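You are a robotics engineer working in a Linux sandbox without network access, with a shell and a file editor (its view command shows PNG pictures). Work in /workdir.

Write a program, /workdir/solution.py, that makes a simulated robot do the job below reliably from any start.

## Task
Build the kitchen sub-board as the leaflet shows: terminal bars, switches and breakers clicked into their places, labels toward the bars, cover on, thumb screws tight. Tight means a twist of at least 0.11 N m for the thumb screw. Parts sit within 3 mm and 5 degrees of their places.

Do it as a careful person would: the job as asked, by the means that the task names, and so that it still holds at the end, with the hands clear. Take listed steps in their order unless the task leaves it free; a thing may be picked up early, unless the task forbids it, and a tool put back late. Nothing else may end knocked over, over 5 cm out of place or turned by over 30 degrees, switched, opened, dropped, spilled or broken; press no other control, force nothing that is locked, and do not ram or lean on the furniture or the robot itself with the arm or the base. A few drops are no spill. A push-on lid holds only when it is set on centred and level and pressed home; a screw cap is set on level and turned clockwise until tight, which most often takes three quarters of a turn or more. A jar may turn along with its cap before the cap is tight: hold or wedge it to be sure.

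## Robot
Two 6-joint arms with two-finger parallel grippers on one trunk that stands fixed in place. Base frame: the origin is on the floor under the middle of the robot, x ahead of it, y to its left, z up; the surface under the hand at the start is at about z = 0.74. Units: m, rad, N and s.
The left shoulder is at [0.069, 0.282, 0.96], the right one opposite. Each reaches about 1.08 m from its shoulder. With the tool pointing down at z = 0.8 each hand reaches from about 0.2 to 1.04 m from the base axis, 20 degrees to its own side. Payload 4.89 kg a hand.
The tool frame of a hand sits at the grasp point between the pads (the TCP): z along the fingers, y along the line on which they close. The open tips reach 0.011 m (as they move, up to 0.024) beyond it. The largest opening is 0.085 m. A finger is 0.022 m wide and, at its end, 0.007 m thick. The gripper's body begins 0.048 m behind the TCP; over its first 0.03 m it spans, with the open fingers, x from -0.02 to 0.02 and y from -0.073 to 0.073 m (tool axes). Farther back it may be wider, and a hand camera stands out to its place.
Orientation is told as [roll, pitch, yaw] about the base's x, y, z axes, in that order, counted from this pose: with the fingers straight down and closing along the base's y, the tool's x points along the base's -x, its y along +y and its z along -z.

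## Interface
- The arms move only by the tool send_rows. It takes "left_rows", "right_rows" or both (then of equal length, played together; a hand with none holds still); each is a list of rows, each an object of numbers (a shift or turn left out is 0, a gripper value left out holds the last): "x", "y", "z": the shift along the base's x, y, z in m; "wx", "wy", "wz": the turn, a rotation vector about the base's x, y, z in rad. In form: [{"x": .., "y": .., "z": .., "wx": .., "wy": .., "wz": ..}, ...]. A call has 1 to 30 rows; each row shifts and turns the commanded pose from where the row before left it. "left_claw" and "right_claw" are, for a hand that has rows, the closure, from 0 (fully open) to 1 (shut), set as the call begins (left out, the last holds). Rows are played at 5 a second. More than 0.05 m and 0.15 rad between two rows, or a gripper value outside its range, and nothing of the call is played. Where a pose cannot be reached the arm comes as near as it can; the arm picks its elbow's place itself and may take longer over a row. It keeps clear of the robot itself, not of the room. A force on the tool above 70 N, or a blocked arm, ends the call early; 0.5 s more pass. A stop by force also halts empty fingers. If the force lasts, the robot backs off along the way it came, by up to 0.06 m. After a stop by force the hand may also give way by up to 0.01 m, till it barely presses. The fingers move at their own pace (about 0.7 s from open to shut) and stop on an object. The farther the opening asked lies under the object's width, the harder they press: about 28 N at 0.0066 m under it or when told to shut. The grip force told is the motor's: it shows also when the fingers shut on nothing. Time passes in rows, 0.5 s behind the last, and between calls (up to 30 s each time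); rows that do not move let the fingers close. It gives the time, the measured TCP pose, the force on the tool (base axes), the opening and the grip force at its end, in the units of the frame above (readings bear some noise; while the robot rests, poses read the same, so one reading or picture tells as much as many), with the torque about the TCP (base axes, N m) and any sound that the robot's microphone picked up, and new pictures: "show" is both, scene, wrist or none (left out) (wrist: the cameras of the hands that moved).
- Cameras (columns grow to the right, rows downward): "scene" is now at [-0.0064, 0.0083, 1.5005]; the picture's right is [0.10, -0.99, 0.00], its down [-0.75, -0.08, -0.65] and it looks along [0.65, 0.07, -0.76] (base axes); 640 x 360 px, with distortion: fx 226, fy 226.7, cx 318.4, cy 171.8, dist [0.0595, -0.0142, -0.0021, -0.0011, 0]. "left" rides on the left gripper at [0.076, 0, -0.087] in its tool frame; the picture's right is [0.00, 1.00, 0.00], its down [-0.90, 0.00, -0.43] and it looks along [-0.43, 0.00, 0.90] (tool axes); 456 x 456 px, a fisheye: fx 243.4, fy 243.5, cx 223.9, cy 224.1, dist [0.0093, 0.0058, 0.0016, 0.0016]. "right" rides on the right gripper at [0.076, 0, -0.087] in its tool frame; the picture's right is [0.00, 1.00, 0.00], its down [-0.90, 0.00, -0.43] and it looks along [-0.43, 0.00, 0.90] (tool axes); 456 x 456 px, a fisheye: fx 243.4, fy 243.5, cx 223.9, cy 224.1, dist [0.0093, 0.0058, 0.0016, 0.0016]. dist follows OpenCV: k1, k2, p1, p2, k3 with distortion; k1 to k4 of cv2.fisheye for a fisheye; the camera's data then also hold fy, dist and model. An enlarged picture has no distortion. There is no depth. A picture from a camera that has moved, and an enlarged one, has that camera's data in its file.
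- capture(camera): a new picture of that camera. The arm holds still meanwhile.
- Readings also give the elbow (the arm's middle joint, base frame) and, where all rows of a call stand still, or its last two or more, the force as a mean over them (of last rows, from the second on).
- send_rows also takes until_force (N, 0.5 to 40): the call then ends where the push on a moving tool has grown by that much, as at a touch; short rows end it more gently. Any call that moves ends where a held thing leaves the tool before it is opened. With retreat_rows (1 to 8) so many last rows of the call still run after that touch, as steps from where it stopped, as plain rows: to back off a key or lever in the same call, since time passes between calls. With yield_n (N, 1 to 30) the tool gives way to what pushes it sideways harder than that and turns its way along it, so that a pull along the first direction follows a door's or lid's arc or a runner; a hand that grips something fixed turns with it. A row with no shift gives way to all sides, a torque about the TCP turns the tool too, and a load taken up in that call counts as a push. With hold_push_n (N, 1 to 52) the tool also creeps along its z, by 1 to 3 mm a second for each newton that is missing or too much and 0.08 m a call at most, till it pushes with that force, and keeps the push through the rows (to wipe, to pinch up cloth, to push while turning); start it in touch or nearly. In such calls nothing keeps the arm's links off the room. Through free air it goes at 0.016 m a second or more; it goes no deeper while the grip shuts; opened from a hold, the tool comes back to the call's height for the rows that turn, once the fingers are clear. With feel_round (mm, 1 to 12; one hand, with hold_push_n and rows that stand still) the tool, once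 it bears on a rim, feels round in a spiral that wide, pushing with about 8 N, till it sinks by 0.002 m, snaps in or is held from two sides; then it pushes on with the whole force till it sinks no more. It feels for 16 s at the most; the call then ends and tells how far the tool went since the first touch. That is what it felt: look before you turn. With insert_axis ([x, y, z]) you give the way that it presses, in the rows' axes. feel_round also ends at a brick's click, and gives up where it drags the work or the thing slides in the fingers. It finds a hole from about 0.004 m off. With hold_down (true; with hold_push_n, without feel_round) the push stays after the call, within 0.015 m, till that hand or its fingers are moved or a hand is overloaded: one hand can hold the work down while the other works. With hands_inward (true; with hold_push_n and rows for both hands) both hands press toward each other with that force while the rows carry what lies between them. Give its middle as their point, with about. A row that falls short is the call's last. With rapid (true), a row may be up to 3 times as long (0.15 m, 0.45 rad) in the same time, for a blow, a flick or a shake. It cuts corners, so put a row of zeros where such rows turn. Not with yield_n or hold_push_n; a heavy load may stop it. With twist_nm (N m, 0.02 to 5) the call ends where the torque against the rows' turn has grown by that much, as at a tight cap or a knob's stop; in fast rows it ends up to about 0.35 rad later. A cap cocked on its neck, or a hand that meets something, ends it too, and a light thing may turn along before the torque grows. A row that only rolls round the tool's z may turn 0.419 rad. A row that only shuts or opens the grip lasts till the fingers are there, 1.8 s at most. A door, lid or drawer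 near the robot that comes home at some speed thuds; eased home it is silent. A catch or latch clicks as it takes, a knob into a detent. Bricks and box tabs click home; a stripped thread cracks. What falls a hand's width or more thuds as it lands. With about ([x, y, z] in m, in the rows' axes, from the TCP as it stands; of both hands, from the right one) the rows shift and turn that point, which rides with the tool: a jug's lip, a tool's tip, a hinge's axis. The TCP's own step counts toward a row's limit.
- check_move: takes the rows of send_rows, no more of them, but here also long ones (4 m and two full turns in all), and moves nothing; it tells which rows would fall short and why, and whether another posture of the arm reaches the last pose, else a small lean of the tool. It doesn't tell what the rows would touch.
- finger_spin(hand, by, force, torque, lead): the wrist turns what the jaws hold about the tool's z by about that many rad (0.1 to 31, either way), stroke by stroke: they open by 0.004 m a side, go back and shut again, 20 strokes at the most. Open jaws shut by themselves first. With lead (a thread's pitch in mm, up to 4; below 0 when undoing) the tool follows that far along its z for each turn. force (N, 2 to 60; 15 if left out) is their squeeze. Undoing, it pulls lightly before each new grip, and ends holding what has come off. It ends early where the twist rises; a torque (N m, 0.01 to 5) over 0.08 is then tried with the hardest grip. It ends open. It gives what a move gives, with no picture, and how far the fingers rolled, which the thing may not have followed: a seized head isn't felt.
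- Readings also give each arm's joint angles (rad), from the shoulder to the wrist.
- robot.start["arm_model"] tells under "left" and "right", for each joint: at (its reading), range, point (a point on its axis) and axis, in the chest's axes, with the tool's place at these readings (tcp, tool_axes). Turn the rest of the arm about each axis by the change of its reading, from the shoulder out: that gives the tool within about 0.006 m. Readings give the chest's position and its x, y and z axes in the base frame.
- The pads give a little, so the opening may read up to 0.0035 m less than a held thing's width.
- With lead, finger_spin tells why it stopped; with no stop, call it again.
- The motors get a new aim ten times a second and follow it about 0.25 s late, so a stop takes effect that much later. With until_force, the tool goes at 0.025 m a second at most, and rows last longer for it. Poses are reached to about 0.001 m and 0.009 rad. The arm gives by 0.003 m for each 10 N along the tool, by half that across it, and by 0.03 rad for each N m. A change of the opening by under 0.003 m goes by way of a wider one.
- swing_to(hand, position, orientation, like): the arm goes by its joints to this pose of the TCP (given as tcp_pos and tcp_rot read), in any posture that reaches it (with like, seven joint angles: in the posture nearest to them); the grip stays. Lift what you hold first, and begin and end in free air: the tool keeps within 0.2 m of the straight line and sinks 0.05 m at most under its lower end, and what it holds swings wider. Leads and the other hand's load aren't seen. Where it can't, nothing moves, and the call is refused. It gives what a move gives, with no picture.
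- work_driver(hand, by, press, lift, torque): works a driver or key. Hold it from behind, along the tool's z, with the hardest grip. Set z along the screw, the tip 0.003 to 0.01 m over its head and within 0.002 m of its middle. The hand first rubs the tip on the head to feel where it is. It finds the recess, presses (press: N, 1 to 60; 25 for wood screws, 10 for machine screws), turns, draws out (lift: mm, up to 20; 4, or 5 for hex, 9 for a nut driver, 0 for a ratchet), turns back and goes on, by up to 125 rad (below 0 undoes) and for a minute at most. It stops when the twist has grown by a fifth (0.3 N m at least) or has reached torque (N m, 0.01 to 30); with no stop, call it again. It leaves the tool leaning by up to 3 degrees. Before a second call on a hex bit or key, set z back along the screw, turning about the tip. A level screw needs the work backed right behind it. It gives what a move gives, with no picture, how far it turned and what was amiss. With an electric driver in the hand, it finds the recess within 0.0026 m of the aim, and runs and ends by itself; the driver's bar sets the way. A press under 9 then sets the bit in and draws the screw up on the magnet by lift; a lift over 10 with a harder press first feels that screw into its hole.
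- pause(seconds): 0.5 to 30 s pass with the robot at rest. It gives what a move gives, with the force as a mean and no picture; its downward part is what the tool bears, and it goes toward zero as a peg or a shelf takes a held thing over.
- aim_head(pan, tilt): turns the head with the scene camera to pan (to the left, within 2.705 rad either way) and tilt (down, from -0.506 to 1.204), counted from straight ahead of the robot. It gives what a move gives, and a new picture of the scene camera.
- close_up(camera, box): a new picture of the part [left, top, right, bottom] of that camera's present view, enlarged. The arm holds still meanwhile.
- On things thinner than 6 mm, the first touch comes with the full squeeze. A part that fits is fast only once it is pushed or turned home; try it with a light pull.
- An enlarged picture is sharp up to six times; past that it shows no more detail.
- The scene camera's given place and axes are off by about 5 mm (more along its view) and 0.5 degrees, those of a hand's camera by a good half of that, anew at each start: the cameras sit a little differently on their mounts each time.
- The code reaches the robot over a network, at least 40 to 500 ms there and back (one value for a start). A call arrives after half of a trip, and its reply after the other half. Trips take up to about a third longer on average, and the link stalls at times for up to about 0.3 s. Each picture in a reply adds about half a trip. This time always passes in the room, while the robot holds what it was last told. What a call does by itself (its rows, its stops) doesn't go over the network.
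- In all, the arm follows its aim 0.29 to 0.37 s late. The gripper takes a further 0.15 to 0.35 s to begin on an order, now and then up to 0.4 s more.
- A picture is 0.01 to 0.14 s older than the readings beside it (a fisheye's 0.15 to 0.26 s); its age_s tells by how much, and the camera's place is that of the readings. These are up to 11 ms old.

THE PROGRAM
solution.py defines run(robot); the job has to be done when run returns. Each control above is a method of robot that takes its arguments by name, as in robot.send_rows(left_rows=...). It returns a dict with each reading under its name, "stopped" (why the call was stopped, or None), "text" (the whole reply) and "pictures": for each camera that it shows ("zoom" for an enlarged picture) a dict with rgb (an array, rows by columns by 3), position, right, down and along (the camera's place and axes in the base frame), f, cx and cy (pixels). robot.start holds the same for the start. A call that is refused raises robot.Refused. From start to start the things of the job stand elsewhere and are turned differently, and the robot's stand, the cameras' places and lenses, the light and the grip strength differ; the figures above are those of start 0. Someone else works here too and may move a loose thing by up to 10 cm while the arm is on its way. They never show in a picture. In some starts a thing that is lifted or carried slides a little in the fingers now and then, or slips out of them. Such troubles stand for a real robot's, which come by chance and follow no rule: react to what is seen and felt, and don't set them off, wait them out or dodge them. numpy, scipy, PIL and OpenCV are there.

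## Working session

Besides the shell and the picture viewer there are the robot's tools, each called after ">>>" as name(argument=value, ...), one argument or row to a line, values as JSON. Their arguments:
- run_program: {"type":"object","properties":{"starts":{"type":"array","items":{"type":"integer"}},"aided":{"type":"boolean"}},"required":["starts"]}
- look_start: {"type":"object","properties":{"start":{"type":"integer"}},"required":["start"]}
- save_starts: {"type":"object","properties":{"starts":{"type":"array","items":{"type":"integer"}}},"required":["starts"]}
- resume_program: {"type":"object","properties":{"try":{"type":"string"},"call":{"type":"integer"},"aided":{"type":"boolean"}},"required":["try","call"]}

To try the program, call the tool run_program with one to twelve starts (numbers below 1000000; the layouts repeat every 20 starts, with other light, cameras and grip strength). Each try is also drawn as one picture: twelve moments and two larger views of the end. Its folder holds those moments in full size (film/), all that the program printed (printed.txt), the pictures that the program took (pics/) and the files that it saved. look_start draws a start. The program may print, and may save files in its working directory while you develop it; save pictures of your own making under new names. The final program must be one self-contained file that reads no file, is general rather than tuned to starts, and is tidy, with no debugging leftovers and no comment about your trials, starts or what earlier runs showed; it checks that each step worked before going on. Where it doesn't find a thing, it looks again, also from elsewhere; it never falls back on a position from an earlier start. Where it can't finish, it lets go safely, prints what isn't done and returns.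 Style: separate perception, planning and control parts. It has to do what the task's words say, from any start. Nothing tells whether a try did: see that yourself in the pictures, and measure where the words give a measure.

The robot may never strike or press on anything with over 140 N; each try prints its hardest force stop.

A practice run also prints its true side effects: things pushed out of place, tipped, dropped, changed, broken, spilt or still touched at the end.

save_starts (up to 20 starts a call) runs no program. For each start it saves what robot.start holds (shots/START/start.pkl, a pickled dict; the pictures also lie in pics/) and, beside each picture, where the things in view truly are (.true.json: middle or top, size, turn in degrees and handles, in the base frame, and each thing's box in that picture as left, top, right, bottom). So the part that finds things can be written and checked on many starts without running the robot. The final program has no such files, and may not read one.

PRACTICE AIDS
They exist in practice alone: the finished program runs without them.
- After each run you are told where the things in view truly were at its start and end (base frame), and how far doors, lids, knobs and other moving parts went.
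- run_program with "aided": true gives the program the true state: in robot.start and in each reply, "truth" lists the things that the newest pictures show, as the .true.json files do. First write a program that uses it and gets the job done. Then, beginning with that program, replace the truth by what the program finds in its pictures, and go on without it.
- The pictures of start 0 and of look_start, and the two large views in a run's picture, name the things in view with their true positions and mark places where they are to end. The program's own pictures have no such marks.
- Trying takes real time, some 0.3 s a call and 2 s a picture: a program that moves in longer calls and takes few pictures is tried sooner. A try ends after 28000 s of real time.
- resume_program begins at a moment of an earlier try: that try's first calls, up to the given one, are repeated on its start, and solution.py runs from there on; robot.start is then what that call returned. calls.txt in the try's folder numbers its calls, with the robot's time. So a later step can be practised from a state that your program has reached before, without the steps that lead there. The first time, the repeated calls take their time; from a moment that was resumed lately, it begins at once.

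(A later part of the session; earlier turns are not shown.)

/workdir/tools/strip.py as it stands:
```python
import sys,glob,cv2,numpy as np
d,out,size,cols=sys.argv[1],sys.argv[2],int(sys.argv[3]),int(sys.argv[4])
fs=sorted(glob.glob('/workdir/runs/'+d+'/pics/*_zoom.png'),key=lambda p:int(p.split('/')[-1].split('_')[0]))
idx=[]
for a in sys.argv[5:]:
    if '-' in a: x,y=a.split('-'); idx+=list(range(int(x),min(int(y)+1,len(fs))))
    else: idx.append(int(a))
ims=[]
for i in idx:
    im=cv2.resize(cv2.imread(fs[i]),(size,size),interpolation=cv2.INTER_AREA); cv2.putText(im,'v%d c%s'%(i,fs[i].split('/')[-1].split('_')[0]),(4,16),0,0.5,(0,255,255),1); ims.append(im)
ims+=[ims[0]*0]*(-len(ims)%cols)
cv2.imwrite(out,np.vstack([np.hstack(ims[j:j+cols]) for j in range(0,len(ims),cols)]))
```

>>> run_program(
  starts=[1010,1011,1012,1013,1014],
)

```text
start 1010: the program ran to its end; ended at 1242 s after 527 calls; force stops 0; side effects: none; picture: runs/038_start1010/film.png
truly, at the start (base frame, m): sub-board back box middle [0.628, -0.065, 0.775], turned 10.0 degrees; sub-board cover middle [0.583, 0.288, 0.776], turned -121.0 degrees; red main switch middle [0.809, -0.426, 0.787], turned 88.0 degrees; grey trip switch middle [0.717, -0.518, 0.778], turned -19.0 degrees; purple hob breaker middle [0.647, -0.335, 0.787], turned -91.0 degrees; orange oven breaker middle [0.788, -0.276, 0.787], turned -91.0 degrees; teal socket breaker middle [0.646, -0.397, 0.787], turned -91.0 degrees; yellow light breaker middle [0.787, -0.338, 0.787], turned -91.0 degrees; blue terminal bar middle [0.826, -0.086, 0.752], turned 80.0 degrees; green terminal bar middle [0.858, 0.091, 0.752], turned -102.0 degrees; thumb screw middle [0.772, 0.294, 0.763], turned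 -154.0 degrees; thumb screw middle [0.846, 0.438, 0.754], turned 31.0 degrees; sub-board parts board middle [0.717, -0.336, 0.744], turned -91.0 degrees; sub-board parts board middle [0.725, 0.275, 0.753], turned -90.0 degrees
truly, at the end (base frame, m): sub-board back box middle [0.629, -0.065, 0.775], turned 10.0 degrees; sub-board cover middle [0.63, -0.064, 0.802], turned 10.0 degrees; red main switch middle [0.579, -0.088, 0.802], turned 10.0 degrees; grey trip switch middle [0.614, -0.082, 0.802], turned 10.0 degrees; purple hob breaker middle [0.641, -0.077, 0.802], turned 10.0 degrees; orange oven breaker middle [0.658, -0.074, 0.802], turned 10.0 degrees; teal socket breaker middle [0.676, -0.071, 0.802], turned 10.0 degrees; yellow light breaker middle [0.693, -0.067, 0.802], turned 10.0 degrees; blue terminal bar middle [0.578, -0.018, 0.777], turned 10.0 degrees; green terminal bar middle [0.661, -0.003, 0.777], turned 10.0 degrees; thumb screw middle [0.537, -0.095, 0.814], turned 162.0 degrees; thumb screw middle [0.726, -0.062, 0.814], turned -36.0 degrees
truly, parts that move: brown spares box tuck flap turns from 90 (shut) to 0 (open) degrees: -0 at the start, -0 to -0 on the way, -0 at the end; brown spares box left lid wing turns from 90 (shut) to 0 (open) degrees: 0 at the start, 0 to 0 on the way, 0 at the end; brown spares box lid turns from 90 (shut) to 0 (open) degrees: -0 at the start, -0 to -0 on the way, -0 at the end; brown spares box left back ear turns from 90 (shut) to 0 (open) degrees: 0 at the start, 0 to 0 on the way, 0 at the end
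The first thumb screw is tight at 0.22 N m.
The second thumb screw is tight at 0.20 N m.
The sub-board is built.

start 1011: the program ran to its end; ended at 1450 s after 525 calls; force stops 0; side effects: none; picture: runs/038_start1011/film.png
truly, at the start (base frame, m): sub-board back box middle [0.58, -0.03, 0.775], turned -90.0 degrees; sub-board cover middle [0.567, 0.275, 0.776], turned -90.0 degrees; red main switch middle [0.722, -0.421, 0.787], turned -109.0 degrees; grey trip switch middle [0.553, -0.22, 0.787], turned 104.0 degrees; purple hob breaker middle [0.555, -0.335, 0.787], turned -90.0 degrees; orange oven breaker middle [0.695, -0.273, 0.787], turned -90.0 degrees; teal socket breaker middle [0.555, -0.397, 0.787], turned -90.0 degrees; yellow light breaker middle [0.695, -0.335, 0.787], turned -90.0 degrees; blue terminal bar middle [0.917, 0.214, 0.752], turned -63.0 degrees; green terminal bar middle [0.846, 0.226, 0.752], turned -148.0 degrees; thumb screw middle [0.718, 0.419, 0.754], turned -127.0 degrees; thumb screw middle [0.662, 0.124, 0.754], turned 1.0 degrees; sub-board parts board middle [0.625, 0.275, 0.753], turned -90.0 degrees; sub-board parts board middle [0.625, -0.335, 0.744], turned -90.0 degrees; sub-board leaflet middle [0.91, -0.055, 0.873], turned -95.0 degrees
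truly, at the end (base frame, m): sub-board back box middle [0.581, -0.03, 0.775], turned -90.0 degrees; sub-board cover middle [0.582, -0.029, 0.802], turned -90.0 degrees; red main switch middle [0.567, 0.024, 0.802], turned -90.0 degrees; grey trip switch middle [0.567, -0.011, 0.802], turned -90.0 degrees; purple hob breaker middle [0.567, -0.038, 0.802], turned -90.0 degrees; orange oven breaker middle [0.567, -0.056, 0.802], turned -90.0 degrees; teal socket breaker middle [0.567, -0.074, 0.802], turned -90.0 degrees; yellow light breaker middle [0.567, -0.092, 0.802], turned -90.0 degrees; blue terminal bar middle [0.636, 0.012, 0.777], turned -90.0 degrees; green terminal bar middle [0.636, -0.072, 0.777], turned -91.0 degrees; thumb screw middle [0.566, -0.126, 0.814], turned 52.0 degrees; thumb screw middle [0.567, 0.066, 0.814], turned -9.0 degrees; blue hinge carton middle [0.53, -0.88, 0.749], turned 86.0 degrees
truly, parts that move: brown spares box tuck flap turns from 90 (shut) to 0 (open) degrees: -0 at the start, -0 to -0 on the way, -0 at the end; brown spares box lid turns from 90 (shut) to 0 (open) degrees: -0 at the start, -0 to -0 on the way, -0 at the end; brown spares box left lid wing turns from 90 (shut) to 0 (open) degrees: 0 at the start, 0 to 0 on the way, 0 at the end; brown spares box left back ear turns from 90 (shut) to 0 (open) degrees: 0 at the start, 0 to 0 on the way, 0 at the end
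fitting the trip switch: it slipped in the fingers
fitting the trip switch: the arm fell short
The first thumb screw is tight at 0.21 N m.
The second thumb screw is tight at 0.20 N m.
The sub-board is built.

start 1012: the program ran to its end; ended at 1423 s after 566 calls; force stops 0; side effects: none; picture: runs/038_start1012/film.png
truly, at the start (base frame, m): sub-board back box middle [0.533, 0.172, 0.775], turned 66.0 degrees; sub-board cover middle [0.598, 0.505, 0.776], turned 179.0 degrees; red main switch middle [0.687, -0.293, 0.784], turned -8.0 degrees; grey trip switch middle [0.929, -0.175, 0.76], turned -180.0 degrees; purple hob breaker middle [0.639, -0.152, 0.787], turned -86.0 degrees; orange oven breaker middle [0.774, -0.08, 0.787], turned -86.0 degrees; teal socket breaker middle [0.644, -0.214, 0.787], turned -86.0 degrees; yellow light breaker middle [0.779, -0.142, 0.787], turned -86.0 degrees; blue terminal bar middle [0.761, 0.136, 0.752], turned 84.0 degrees; green terminal bar middle [0.866, 0.191, 0.752], turned -57.0 degrees; thumb screw middle [0.805, 0.472, 0.763], turned -2.0 degrees; thumb screw middle [0.798, 0.649, 0.754], turned -34.0 degrees; sub-board parts board middle [0.709, -0.147, 0.744], turned -86.0 degrees; sub-board parts board middle [0.725, 0.475, 0.753], turned -90.0 degrees; brown spares box left lid wing middle [0.839, -0.509, 0.741], turned to 0.0 degrees (shut 90.0, open 0.0); brown spares box tuck flap middle [0.96, -0.418, 0.741], turned to -0.0 degrees (shut 90.0, open 0.0)
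truly, at the end (base frame, m): sub-board back box middle [0.532, 0.173, 0.775], turned 66.0 degrees; sub-board cover middle [0.531, 0.173, 0.802], turned 66.0 degrees; red main switch middle [0.524, 0.118, 0.802], turned 66.0 degrees; grey trip switch middle [0.538, 0.151, 0.802], turned 66.0 degrees; purple hob breaker middle [0.549, 0.176, 0.802], turned 67.0 degrees; orange oven breaker middle [0.556, 0.192, 0.802], turned 66.0 degrees; teal socket breaker middle [0.563, 0.209, 0.802], turned 66.0 degrees; yellow light breaker middle [0.571, 0.225, 0.802], turned 66.0 degrees; blue terminal bar middle [0.465, 0.156, 0.777], turned 67.0 degrees; green terminal bar middle [0.499, 0.233, 0.777], turned 66.0 degrees; thumb screw middle [0.584, 0.255, 0.814], turned -36.0 degrees; thumb screw middle [0.507, 0.079, 0.814], turned -167.0 degrees; blue hinge carton middle [0.63, -0.68, 0.749], turned 86.0 degrees
truly, parts that move: brown spares box left lid wing turns from 90 (shut) to 0 (open) degrees: 0 at the start, 0 to 0 on the way, 0 at the end; brown spares box tuck flap turns from 90 (shut) to 0 (open) degrees: -0 at the start, -0 to -0 on the way, -0 at the end; brown spares box left back ear turns from 90 (shut) to 0 (open) degrees: 0 at the start, 0 to 0 on the way, 0 at the end; brown spares box lid turns from 90 (shut) to 0 (open) degrees: -0 at the start, -0 to -0 on the way, -0 at the end
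fitting the first thumb screw: it is not seen in its seat
The first thumb screw is tight at 0.19 N m.
The second thumb screw is tight at 0.22 N m.
The sub-board is built.

start 1013: the program ran to its end; ended at 1141 s after 527 calls; force stops 0; side effects: none; picture: runs/038_start1013/film.png
truly, at the start (base frame, m): sub-board back box middle [0.553, 0.068, 0.775], turned 179.0 degrees; sub-board cover middle [0.496, 0.415, 0.775], turned -62.0 degrees; red main switch middle [0.589, -0.137, 0.787], turned 71.0 degrees; grey trip switch middle [0.801, -0.299, 0.778], turned 0.0 degrees; purple hob breaker middle [0.555, -0.235, 0.787], turned -90.0 degrees; orange oven breaker middle [0.695, -0.173, 0.787], turned -90.0 degrees; teal socket breaker middle [0.555, -0.297, 0.787], turned -90.0 degrees; yellow light breaker middle [0.695, -0.235, 0.787], turned -90.0 degrees; blue terminal bar middle [0.425, 0.226, 0.752], turned -13.0 degrees; green terminal bar middle [0.715, 0.28, 0.761], turned 77.0 degrees; thumb screw middle [0.674, 0.441, 0.763], turned -64.0 degrees; thumb screw middle [0.524, 0.233, 0.754], turned 176.0 degrees; sub-board parts board middle [0.625, 0.375, 0.753], turned -90.0 degrees; sub-board parts board middle [0.625, -0.235, 0.744], turned -90.0 degrees; sub-board leaflet middle [0.92, 0.036, 0.873], turned -87.0 degrees
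truly, at the end (base frame, m): sub-board back box middle [0.552, 0.068, 0.775], turned 179.0 degrees; sub-board cover middle [0.552, 0.067, 0.802], turned 179.0 degrees; red main switch middle [0.606, 0.081, 0.802], turned 179.0 degrees; grey trip switch middle [0.571, 0.082, 0.802], turned 179.0 degrees; purple hob breaker middle [0.544, 0.082, 0.802], turned 179.0 degrees; orange oven breaker middle [0.526, 0.082, 0.802], turned 179.0 degrees; teal socket breaker middle [0.508, 0.083, 0.802], turned 179.0 degrees; yellow light breaker middle [0.49, 0.083, 0.802], turned 179.0 degrees; blue terminal bar middle [0.594, 0.012, 0.777], turned -1.0 degrees; green terminal bar middle [0.51, 0.014, 0.777], turned -1.0 degrees; thumb screw middle [0.457, 0.084, 0.814], turned -120.0 degrees; thumb screw middle [0.649, 0.08, 0.814], turned 137.0 degrees; blue hinge carton middle [0.53, -0.78, 0.749], turned 86.0 degrees; brown spares box left inner wall middle [0.651, -0.805, 0.741], turned to 0.0 degrees (shut 90.0, open 0.0)
truly, parts that move: brown spares box left inner wall turns from 90 (shut) to 0 (open) degrees: 0 at the start, 0 to 0 on the way, 0 at the end; brown spares box tuck flap turns from 90 (shut) to 0 (open) degrees: -0 at the start, -0 to -0 on the way, -0 at the end; brown spares box lid turns from 90 (shut) to 0 (open) degrees: -0 at the start, -0 to -0 on the way, -0 at the end; brown spares box left lid wing turns from 90 (shut) to 0 (open) degrees: 0 at the start, 0 to 0 on the way, 0 at the end
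The first thumb screw is tight at 0.19 N m.
The second thumb screw is tight at 0.20 N m.
The sub-board is built.

start 1014: the program ran to its end; ended at 1170 s after 496 calls; force stops 0; side effects: none; picture: runs/038_start1014/film.png
truly, at the start (base frame, m): sub-board back box middle [0.647, 0.126, 0.775], turned -88.0 degrees; sub-board cover middle [0.487, 0.453, 0.775], turned -77.0 degrees; red main switch middle [0.728, -0.373, 0.778], turned -46.0 degrees; grey trip switch middle [0.514, 0.102, 0.778], turned 2.0 degrees; purple hob breaker middle [0.539, -0.206, 0.787], turned -90.0 degrees; orange oven breaker middle [0.679, -0.143, 0.787], turned -90.0 degrees; teal socket breaker middle [0.54, -0.268, 0.787], turned -90.0 degrees; yellow light breaker middle [0.679, -0.205, 0.787], turned -90.0 degrees; blue terminal bar middle [0.8, 0.537, 0.752], turned -122.0 degrees; green terminal bar middle [0.728, 0.596, 0.752], turned -92.0 degrees; thumb screw middle [0.725, 0.352, 0.763], turned 34.0 degrees; thumb screw middle [0.634, 0.427, 0.763], turned 162.0 degrees; sub-board parts board middle [0.609, -0.206, 0.744], turned -90.0 degrees; sub-board parts board middle [0.615, 0.416, 0.753], turned -89.0 degrees; sub-board leaflet middle [0.904, 0.052, 0.873], turned -89.0 degrees
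truly, at the end (base frame, m): sub-board back box middle [0.646, 0.126, 0.775], turned -88.0 degrees; sub-board cover middle [0.647, 0.125, 0.802], turned -88.0 degrees; red main switch middle [0.631, 0.179, 0.802], turned -88.0 degrees; grey trip switch middle [0.632, 0.143, 0.802], turned -88.0 degrees; purple hob breaker middle [0.632, 0.117, 0.802], turned -88.0 degrees; orange oven breaker middle [0.633, 0.099, 0.802], turned -88.0 degrees; teal socket breaker middle [0.633, 0.081, 0.802], turned -89.0 degrees; yellow light breaker middle [0.634, 0.063, 0.802], turned -88.0 degrees; blue terminal bar middle [0.7, 0.169, 0.777], turned 92.0 degrees; green terminal bar middle [0.702, 0.085, 0.777], turned 92.0 degrees; thumb screw middle [0.635, 0.029, 0.814], turned -40.0 degrees; thumb screw middle [0.629, 0.221, 0.814], turned 45.0 degrees; blue hinge carton middle [0.53, -0.73, 0.749], turned 86.0 degrees; brown spares box left inner wall middle [0.651, -0.755, 0.741], turned to 0.0 degrees (shut 90.0, open 0.0)
truly, parts that move: brown spares box left inner wall turns from 90 (shut) to 0 (open) degrees: 0 at the start, 0 to 0 on the way, 0 at the end; brown spares box tuck flap turns from 90 (shut) to 0 (open) degrees: -0 at the start, -0 to -0 on the way, -0 at the end; brown spares box lid turns from 90 (shut) to 0 (open) degrees: -0 at the start, -0 to -0 on the way, -0 at the end; brown spares box left lid wing turns from 90 (shut) to 0 (open) degrees: 0 at the start, 0 to 0 on the way, 0 at the end; brown spares box left back ear turns from 90 (shut) to 0 (open) degrees: 0 at the start, 0 to 0 on the way, 0 at the end; brown spares box left wall top turns from 90 (shut) to 0 (open) degrees: 0 at the start, 0 to 0 on the way, 0 at the end
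The first thumb screw is tight at 0.20 N m.
The second thumb screw is tight at 0.18 N m.
The sub-board is built.
```

>>> run_program(
  starts=[1015,1016,1017,1018,1019],
)

```text
start 1015: the program ran to its end; ended at 1059 s after 490 calls; force stops 0; side effects: none; picture: runs/039_start1015/film.png
truly, at the start (base frame, m): sub-board back box middle [0.609, 0.053, 0.775], turned -94.0 degrees; sub-board cover middle [0.537, 0.34, 0.776], turned -169.0 degrees; red main switch middle [0.634, -0.385, 0.784], turned 38.0 degrees; grey trip switch middle [0.588, -0.19, 0.787], turned -81.0 degrees; purple hob breaker middle [0.547, -0.254, 0.787], turned -87.0 degrees; orange oven breaker middle [0.684, -0.185, 0.787], turned -87.0 degrees; teal socket breaker middle [0.551, -0.316, 0.787], turned -87.0 degrees; yellow light breaker middle [0.687, -0.247, 0.787], turned -87.0 degrees; blue terminal bar middle [0.686, 0.557, 0.752], turned -9.0 degrees; green terminal bar middle [0.906, 0.422, 0.752], turned -41.0 degrees; thumb screw middle [0.638, 0.481, 0.763], turned 83.0 degrees; thumb screw middle [0.788, 0.454, 0.754], turned -27.0 degrees; sub-board parts board middle [0.617, -0.251, 0.744], turned -87.0 degrees; sub-board parts board middle [0.625, 0.375, 0.753], turned -90.0 degrees; sub-board leaflet middle [0.908, 0.122, 0.873], turned -93.0 degrees
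truly, at the end (base frame, m): sub-board back box middle [0.608, 0.055, 0.775], turned -94.0 degrees; sub-board cover middle [0.609, 0.056, 0.802], turned -94.0 degrees; red main switch middle [0.598, 0.111, 0.802], turned -94.0 degrees; grey trip switch middle [0.595, 0.075, 0.802], turned -94.0 degrees; purple hob breaker middle [0.594, 0.048, 0.802], turned -94.0 degrees; orange oven breaker middle [0.592, 0.03, 0.802], turned -94.0 degrees; teal socket breaker middle [0.591, 0.012, 0.802], turned -94.0 degrees; yellow light breaker middle [0.59, -0.005, 0.802], turned -94.0 degrees; blue terminal bar middle [0.666, 0.094, 0.777], turned -94.0 degrees; green terminal bar middle [0.66, 0.01, 0.777], turned -94.0 degrees; thumb screw middle [0.601, 0.152, 0.814], turned -20.0 degrees; thumb screw middle [0.588, -0.039, 0.814], turned -137.0 degrees; blue hinge carton middle [0.53, -0.78, 0.749], turned 86.0 degrees; brown spares box left inner wall middle [0.651, -0.805, 0.741], turned to 0.0 degrees (shut 90.0, open 0.0)
truly, parts that move: brown spares box left inner wall turns from 90 (shut) to 0 (open) degrees: 0 at the start, 0 to 0 on the way, 0 at the end; brown spares box tuck flap turns from 90 (shut) to 0 (open) degrees: -0 at the start, -0 to -0 on the way, -0 at the end; brown spares box lid turns from 90 (shut) to 0 (open) degrees: -0 at the start, -0 to -0 on the way, -0 at the end; brown spares box left lid wing turns from 90 (shut) to 0 (open) degrees: 0 at the start, 0 to 0 on the way, 0 at the end
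The first thumb screw is tight at 0.19 N m.
The second thumb screw is tight at 0.19 N m.
The sub-board is built.

start 1016: the program ran to its end; ended at 1129 s after 493 calls; force stops 0; side effects: none; picture: runs/039_start1016/film.png
truly, at the start (base frame, m): sub-board back box middle [0.577, 0.061, 0.775], turned -88.0 degrees; sub-board cover middle [0.452, 0.427, 0.775], turned -67.0 degrees; red main switch middle [0.547, -0.374, 0.784], turned 38.0 degrees; grey trip switch middle [0.442, -0.311, 0.784], turned 123.0 degrees; purple hob breaker middle [0.547, -0.229, 0.787], turned -92.0 degrees; orange oven breaker middle [0.689, -0.172, 0.787], turned -92.0 degrees; teal socket breaker middle [0.545, -0.291, 0.787], turned -92.0 degrees; yellow light breaker middle [0.687, -0.234, 0.787], turned -92.0 degrees; blue terminal bar middle [0.73, 0.47, 0.761], turned 92.0 degrees; green terminal bar middle [0.61, 0.521, 0.761], turned -139.0 degrees; thumb screw middle [0.705, 0.156, 0.754], turned -24.0 degrees; thumb screw middle [0.523, 0.251, 0.754], turned -160.0 degrees; sub-board parts board middle [0.605, 0.402, 0.753], turned -82.0 degrees; sub-board parts board middle [0.617, -0.232, 0.744], turned -92.0 degrees; sub-board leaflet middle [0.921, 0.085, 0.873], turned -91.0 degrees
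truly, at the end (base frame, m): sub-board back box middle [0.576, 0.061, 0.775], turned -88.0 degrees; sub-board cover middle [0.576, 0.061, 0.802], turned -88.0 degrees; red main switch middle [0.559, 0.115, 0.802], turned -88.0 degrees; grey trip switch middle [0.561, 0.079, 0.802], turned -88.0 degrees; purple hob breaker middle [0.562, 0.052, 0.802], turned -88.0 degrees; orange oven breaker middle [0.563, 0.034, 0.802], turned -88.0 degrees; teal socket breaker middle [0.563, 0.016, 0.802], turned -88.0 degrees; yellow light breaker middle [0.564, -0.002, 0.802], turned -88.0 degrees; blue terminal bar middle [0.629, 0.105, 0.777], turned -88.0 degrees; green terminal bar middle [0.632, 0.021, 0.777], turned 92.0 degrees; thumb screw middle [0.558, 0.156, 0.814], turned -105.0 degrees; thumb screw middle [0.565, -0.035, 0.814], turned 124.0 degrees; blue hinge carton middle [0.53, -0.78, 0.749], turned 86.0 degrees; brown spares box left inner wall middle [0.651, -0.805, 0.741], turned to 0.0 degrees (shut 90.0, open 0.0)
truly, parts that move: brown spares box left inner wall turns from 90 (shut) to 0 (open) degrees: 0 at the start, 0 to 0 on the way, 0 at the end; brown spares box tuck flap turns from 90 (shut) to 0 (open) degrees: -0 at the start, -0 to -0 on the way, -0 at the end; brown spares box lid turns from 90 (shut) to 0 (open) degrees: -0 at the start, -0 to -0 on the way, -0 at the end; brown spares box left lid wing turns from 90 (shut) to 0 (open) degrees: 0 at the start, 0 to 0 on the way, 0 at the end; brown spares box left back ear turns from 90 (shut) to 0 (open) degrees: 0 at the start, 0 to 0 on the way, 0 at the end
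The first thumb screw is tight at 0.19 N m.
The second thumb screw is tight at 0.19 N m.
The sub-board is built.

start 1017: the program ran to its end; ended at 1129 s after 498 calls; force stops 0; side effects: none; picture: runs/039_start1017/film.png
truly, at the start (base frame, m): sub-board back box middle [0.646, -0.004, 0.775], turned -168.0 degrees; sub-board cover middle [0.562, 0.332, 0.776], turned 6.0 degrees; red main switch middle [0.633, -0.451, 0.778], turned 70.0 degrees; grey trip switch middle [0.821, -0.447, 0.778], turned 102.0 degrees; purple hob breaker middle [0.595, -0.269, 0.787], turned -92.0 degrees; orange oven breaker middle [0.738, -0.213, 0.787], turned -92.0 degrees; teal socket breaker middle [0.592, -0.331, 0.787], turned -92.0 degrees; yellow light breaker middle [0.735, -0.275, 0.787], turned -92.0 degrees; blue terminal bar middle [0.872, 0.457, 0.752], turned 63.0 degrees; green terminal bar middle [0.823, 0.318, 0.761], turned 7.0 degrees; thumb screw middle [0.667, 0.176, 0.754], turned -36.0 degrees; thumb screw middle [0.585, 0.165, 0.754], turned 28.0 degrees; sub-board parts board middle [0.665, -0.272, 0.744], turned -92.0 degrees; sub-board parts board middle [0.668, 0.333, 0.753], turned -89.0 degrees; sub-board leaflet middle [0.958, -0.06, 0.873], turned -97.0 degrees; brown spares box tuck flap middle [0.91, -0.568, 0.741], turned to -0.0 degrees (shut 90.0, open 0.0)
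truly, at the end (base frame, m): sub-board back box middle [0.646, -0.004, 0.775], turned -168.0 degrees; sub-board cover middle [0.647, -0.005, 0.802], turned -169.0 degrees; red main switch middle [0.696, 0.02, 0.802], turned -169.0 degrees; grey trip switch middle [0.661, 0.013, 0.802], turned -168.0 degrees; purple hob breaker middle [0.635, 0.008, 0.802], turned -168.0 degrees; orange oven breaker middle [0.617, 0.004, 0.802], turned -168.0 degrees; teal socket breaker middle [0.599, 0.001, 0.802], turned -168.0 degrees; yellow light breaker middle [0.582, -0.003, 0.802], turned -168.0 degrees; blue terminal bar middle [0.698, -0.05, 0.777], turned 12.0 degrees; green terminal bar middle [0.616, -0.067, 0.777], turned 12.0 degrees; thumb screw middle [0.549, -0.01, 0.814], turned -46.0 degrees; thumb screw middle [0.737, 0.029, 0.814], turned 17.0 degrees; blue hinge carton middle [0.58, -0.83, 0.749], turned 86.0 degrees
truly, parts that move: brown spares box tuck flap turns from 90 (shut) to 0 (open) degrees: -0 at the start, -0 to -0 on the way, -0 at the end; brown spares box left lid wing turns from 90 (shut) to 0 (open) degrees: 0 at the start, 0 to 0 on the way, 0 at the end; brown spares box lid turns from 90 (shut) to 0 (open) degrees: -0 at the start, -0 to -0 on the way, -0 at the end; brown spares box left back ear turns from 90 (shut) to 0 (open) degrees: 0 at the start, 0 to 0 on the way, 0 at the end
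The first thumb screw is tight at 0.19 N m.
The second thumb screw is tight at 0.20 N m.
The sub-board is built.

start 1018: the program ran to its end; ended at 1102 s after 530 calls; force stops 0; side effects: none; picture: runs/039_start1018/film.png
truly, at the start (base frame, m): sub-board back box middle [0.515, -0.031, 0.775], turned -56.0 degrees; sub-board cover middle [0.567, 0.275, 0.776], turned -90.0 degrees; red main switch middle [0.74, -0.439, 0.787], turned 106.0 degrees; grey trip switch middle [0.415, -0.508, 0.778], turned 3.0 degrees; purple hob breaker middle [0.547, -0.34, 0.787], turned -89.0 degrees; orange oven breaker middle [0.686, -0.276, 0.787], turned -89.0 degrees; teal socket breaker middle [0.548, -0.402, 0.787], turned -89.0 degrees; yellow light breaker middle [0.687, -0.338, 0.787], turned -89.0 degrees; blue terminal bar middle [0.728, 0.097, 0.752], turned 131.0 degrees; green terminal bar middle [0.782, 0.354, 0.76], turned -159.0 degrees; thumb screw middle [0.821, 0.274, 0.754], turned 70.0 degrees; thumb screw middle [0.641, 0.425, 0.754], turned 115.0 degrees; sub-board parts board middle [0.617, -0.339, 0.744], turned -89.0 degrees; brown spares box tuck flap middle [0.86, -0.618, 0.741], turned to -0.0 degrees (shut 90.0, open 0.0); brown spares box left lid wing middle [0.739, -0.709, 0.741], turned to 0.0 degrees (shut 90.0, open 0.0); sub-board parts board middle [0.625, 0.275, 0.753], turned -90.0 degrees
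truly, at the end (base frame, m): sub-board back box middle [0.514, -0.031, 0.775], turned -55.0 degrees; sub-board cover middle [0.515, -0.031, 0.802], turned -55.0 degrees; red main switch middle [0.472, 0.006, 0.802], turned -56.0 degrees; grey trip switch middle [0.492, -0.024, 0.802], turned -55.0 degrees; purple hob breaker middle [0.508, -0.046, 0.802], turned -55.0 degrees; orange oven breaker middle [0.518, -0.061, 0.802], turned -55.0 degrees; teal socket breaker middle [0.528, -0.075, 0.802], turned -55.0 degrees; yellow light breaker middle [0.538, -0.09, 0.802], turned -55.0 degrees; blue terminal bar middle [0.536, 0.035, 0.777], turned 124.0 degrees; green terminal bar middle [0.583, -0.034, 0.777], turned 125.0 degrees; thumb screw middle [0.448, 0.04, 0.814], turned -9.0 degrees; thumb screw middle [0.557, -0.118, 0.814], turned 60.0 degrees; blue hinge carton middle [0.53, -0.88, 0.749], turned 86.0 degrees
truly, parts that move: brown spares box tuck flap turns from 90 (shut) to 0 (open) degrees: -0 at the start, -0 to -0 on the way, -0 at the end; brown spares box left lid wing turns from 90 (shut) to 0 (open) degrees: 0 at the start, 0 to 0 on the way, 0 at the end; brown spares box lid turns from 90 (shut) to 0 (open) degrees: -0 at the start, -0 to -0 on the way, -0 at the end; brown spares box left back ear turns from 90 (shut) to 0 (open) degrees: 0 at the start, 0 to 0 on the way, 0 at the end
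fitting the trip switch: it slipped in the fingers
The first thumb screw is tight at 0.20 N m.
The second thumb screw is tight at 0.24 N m.
The sub-board is built.

start 1019: the program ran to its end; ended at 1453 s after 654 calls; force stops 0; side effects: none; picture: runs/039_start1019/film.png
truly, at the start (base frame, m): sub-board back box middle [0.52, 0.169, 0.775], turned 84.0 degrees; sub-board cover middle [0.532, 0.56, 0.774], turned -126.0 degrees; red main switch middle [0.589, -0.286, 0.778], turned 93.0 degrees; grey trip switch middle [0.599, -0.018, 0.787], turned 94.0 degrees; purple hob breaker middle [0.54, -0.124, 0.787], turned -89.0 degrees; orange oven breaker middle [0.679, -0.061, 0.787], turned -89.0 degrees; teal socket breaker middle [0.54, -0.186, 0.787], turned -89.0 degrees; yellow light breaker middle [0.68, -0.123, 0.787], turned -89.0 degrees; blue terminal bar middle [0.731, 0.675, 0.752], turned -163.0 degrees; green terminal bar middle [0.784, 0.579, 0.759], turned -137.0 degrees; thumb screw middle [0.819, 0.522, 0.754], turned -34.0 degrees; thumb screw middle [0.8, 0.469, 0.754], turned 167.0 degrees; sub-board parts board middle [0.625, 0.475, 0.753], turned -90.0 degrees; sub-board parts board middle [0.61, -0.124, 0.744], turned -89.0 degrees; sub-board leaflet middle [0.887, 0.095, 0.873], turned -92.0 degrees
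truly, at the end (base frame, m): sub-board back box middle [0.519, 0.17, 0.775], turned 84.0 degrees; sub-board cover middle [0.518, 0.171, 0.802], turned 84.0 degrees; red main switch middle [0.527, 0.115, 0.802], turned 84.0 degrees; grey trip switch middle [0.531, 0.151, 0.802], turned 84.0 degrees; purple hob breaker middle [0.534, 0.178, 0.802], turned 83.0 degrees; orange oven breaker middle [0.536, 0.195, 0.802], turned 84.0 degrees; teal socket breaker middle [0.538, 0.213, 0.802], turned 84.0 degrees; yellow light breaker middle [0.54, 0.231, 0.802], turned 84.0 degrees; blue terminal bar middle [0.46, 0.134, 0.777], turned 84.0 degrees; green terminal bar middle [0.469, 0.218, 0.777], turned 84.0 degrees; thumb screw middle [0.543, 0.264, 0.814], turned -34.0 degrees; thumb screw middle [0.522, 0.073, 0.814], turned 76.0 degrees; blue hinge carton middle [0.53, -0.68, 0.749], turned 86.0 degrees; brown spares box left inner wall middle [0.651, -0.705, 0.741], turned to 0.0 degrees (shut 90.0, open 0.0); sub-board parts board middle [0.625, 0.475, 0.753], turned -90.0 degrees; brown spares box left wall top middle [0.685, -0.705, 0.741], turned to 0.0 degrees (shut 90.0, open 0.0)
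truly, parts that move: brown spares box left inner wall turns from 90 (shut) to 0 (open) degrees: 0 at the start, 0 to 0 on the way, 0 at the end; brown spares box left wall top turns from 90 (shut) to 0 (open) degrees: 0 at the start, 0 to 0 on the way, 0 at the end; brown spares box tuck flap turns from 90 (shut) to 0 (open) degrees: -0 at the start, -0 to -0 on the way, -0 at the end; brown spares box lid turns from 90 (shut) to 0 (open) degrees: -0 at the start, -0 to -0 on the way, -0 at the end; brown spares box left lid wing turns from 90 (shut) to 0 (open) degrees: 0 at the start, 0 to 0 on the way, 0 at the end; brown spares box back wall turns from 90 (shut) to 0 (open) degrees: -0 at the start, -0 to -0 on the way, -0 at the end; brown spares box left back ear turns from 90 (shut) to 0 (open) degrees: 0 at the start, 0 to 0 on the way, 0 at the end
fitting the socket breaker: it is not seen in its seat
fitting the socket breaker: it is stuck where it lies
fitting the socket breaker: it is stuck where it lies
The first thumb screw is tight at 0.19 N m.
The second thumb screw is tight at 0.20 N m.
The sub-board is built.
```

```bash
cd /workdir && export OMP_NUM_THREADS=1 OPENBLAS_NUM_THREADS=1 && python tools/strip.py 038_start1011 view/s1011.png 230 8 40-95; python tools/strip.py 036_start1001 view/s1001b.png 230 8 40-87; grep -n "fell short\|slipped in the" solution.py
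```

```text
1653:            raise Setback("it slipped in the fingers")
1677:                raise Setback("the arm fell short")
```

View /workdir/view/s1011.png

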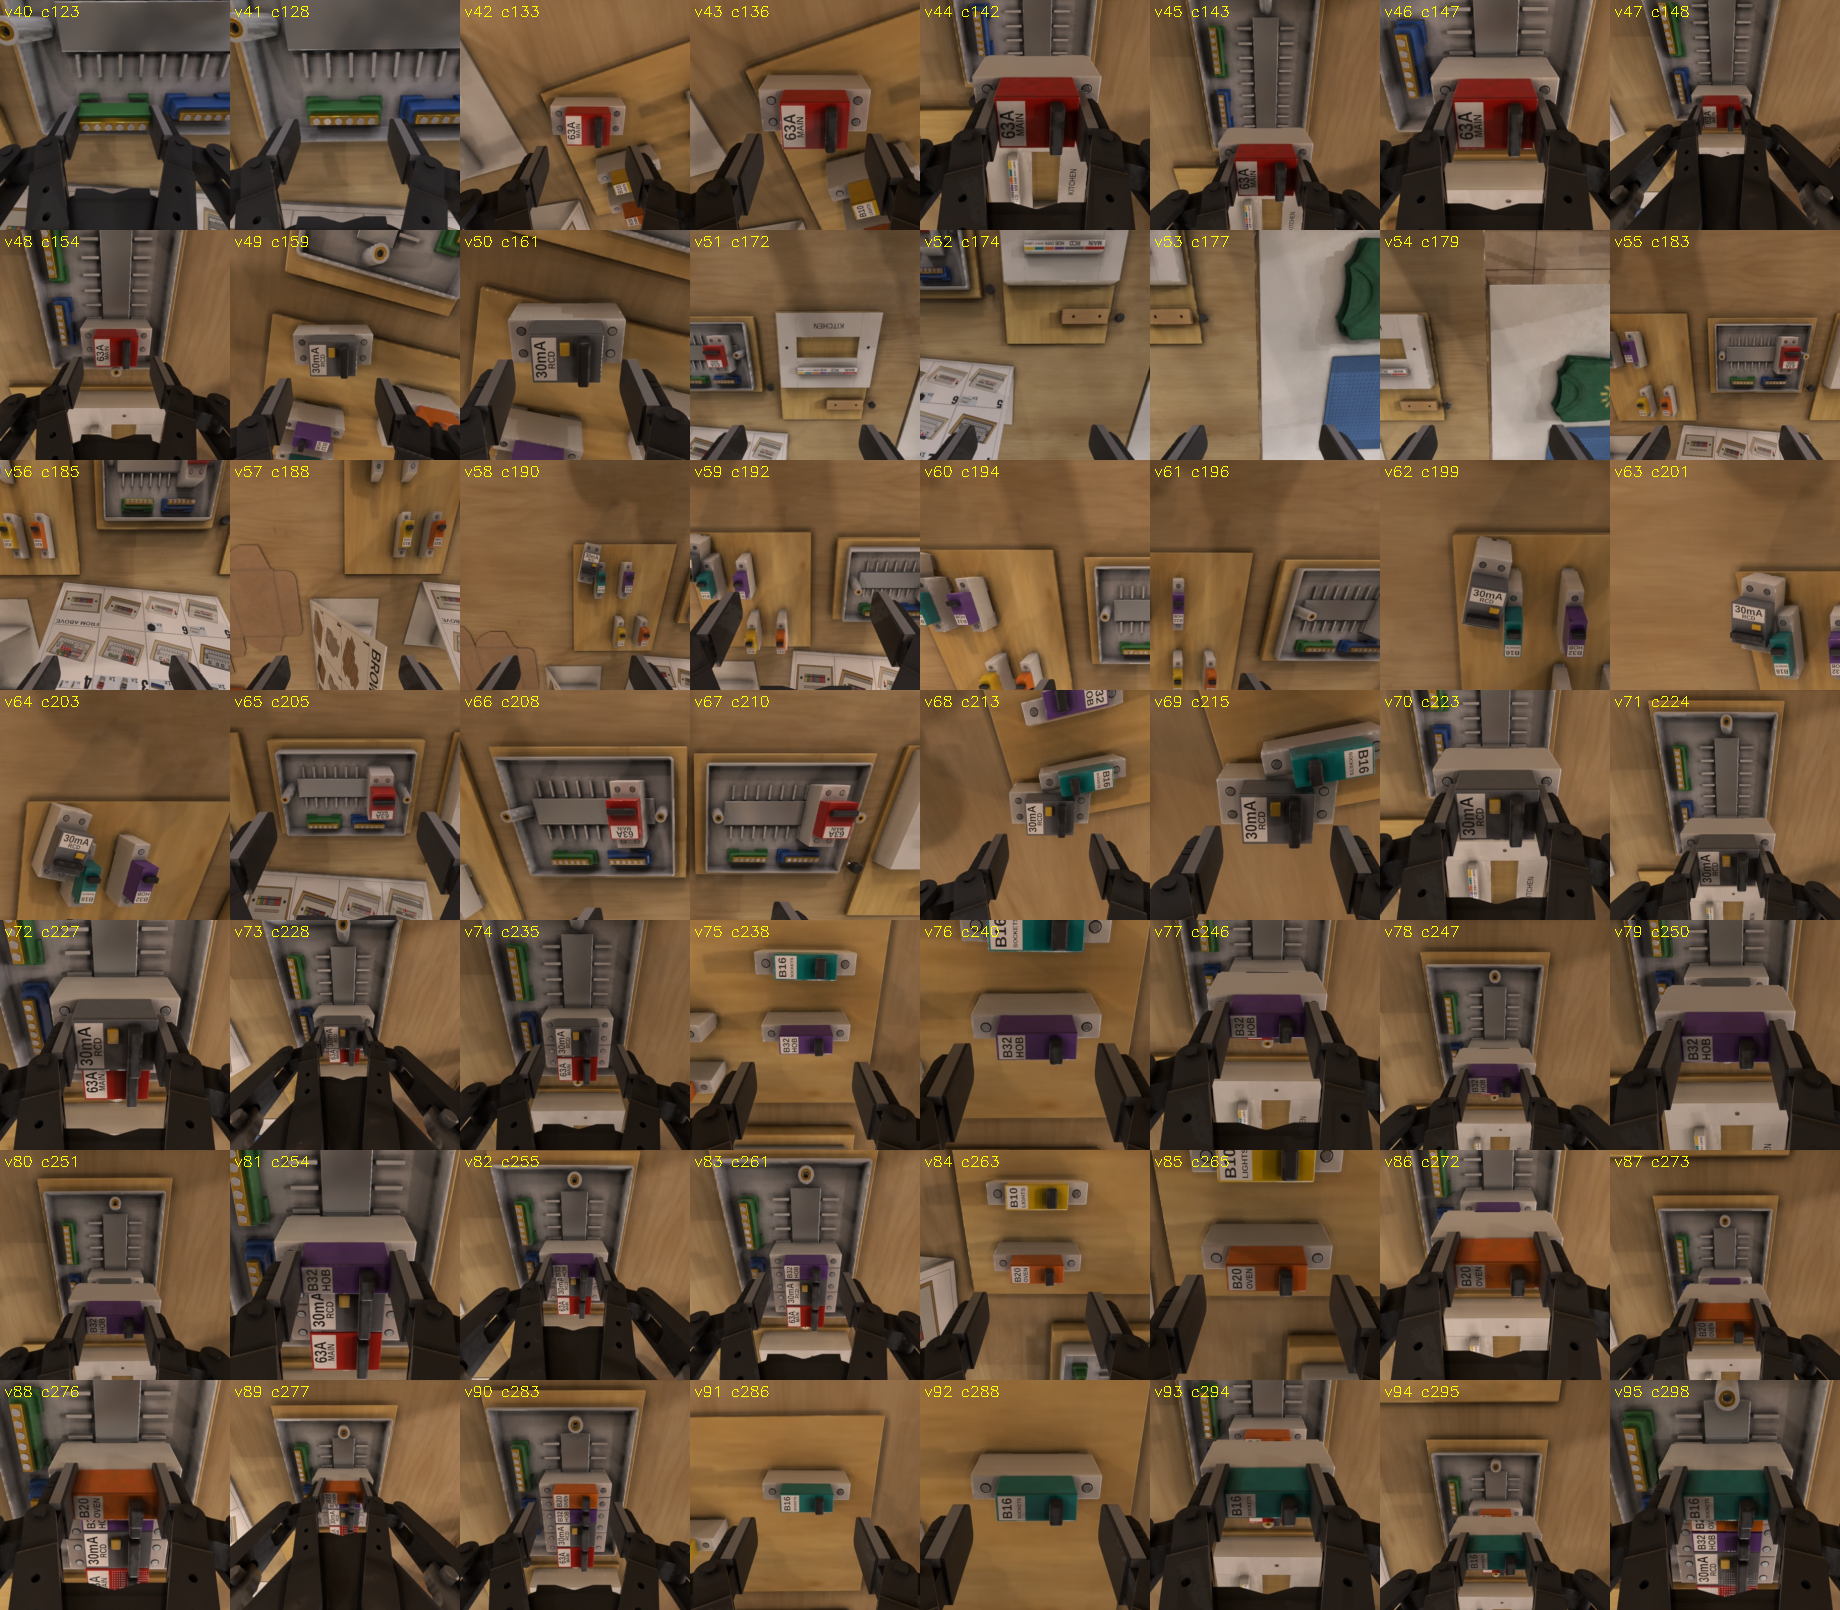

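```bash
cd /workdir && export OMP_NUM_THREADS=1 OPENBLAS_NUM_THREADS=1 && ls runs/039_start1019/pics/*_zoom.png | wc -l; python tools/strip.py 039_start1019 view/s1019.png 230 8 70-133; wc -l src/*.py
```

```text
183
   238 src/a_geometry.py
   198 src/b_models.py
   381 src/c_perception.py
   345 src/d_scene.py
   406 src/e_planning.py
   184 src/f_control.py
   486 src/g_job.py
  2238 total
```

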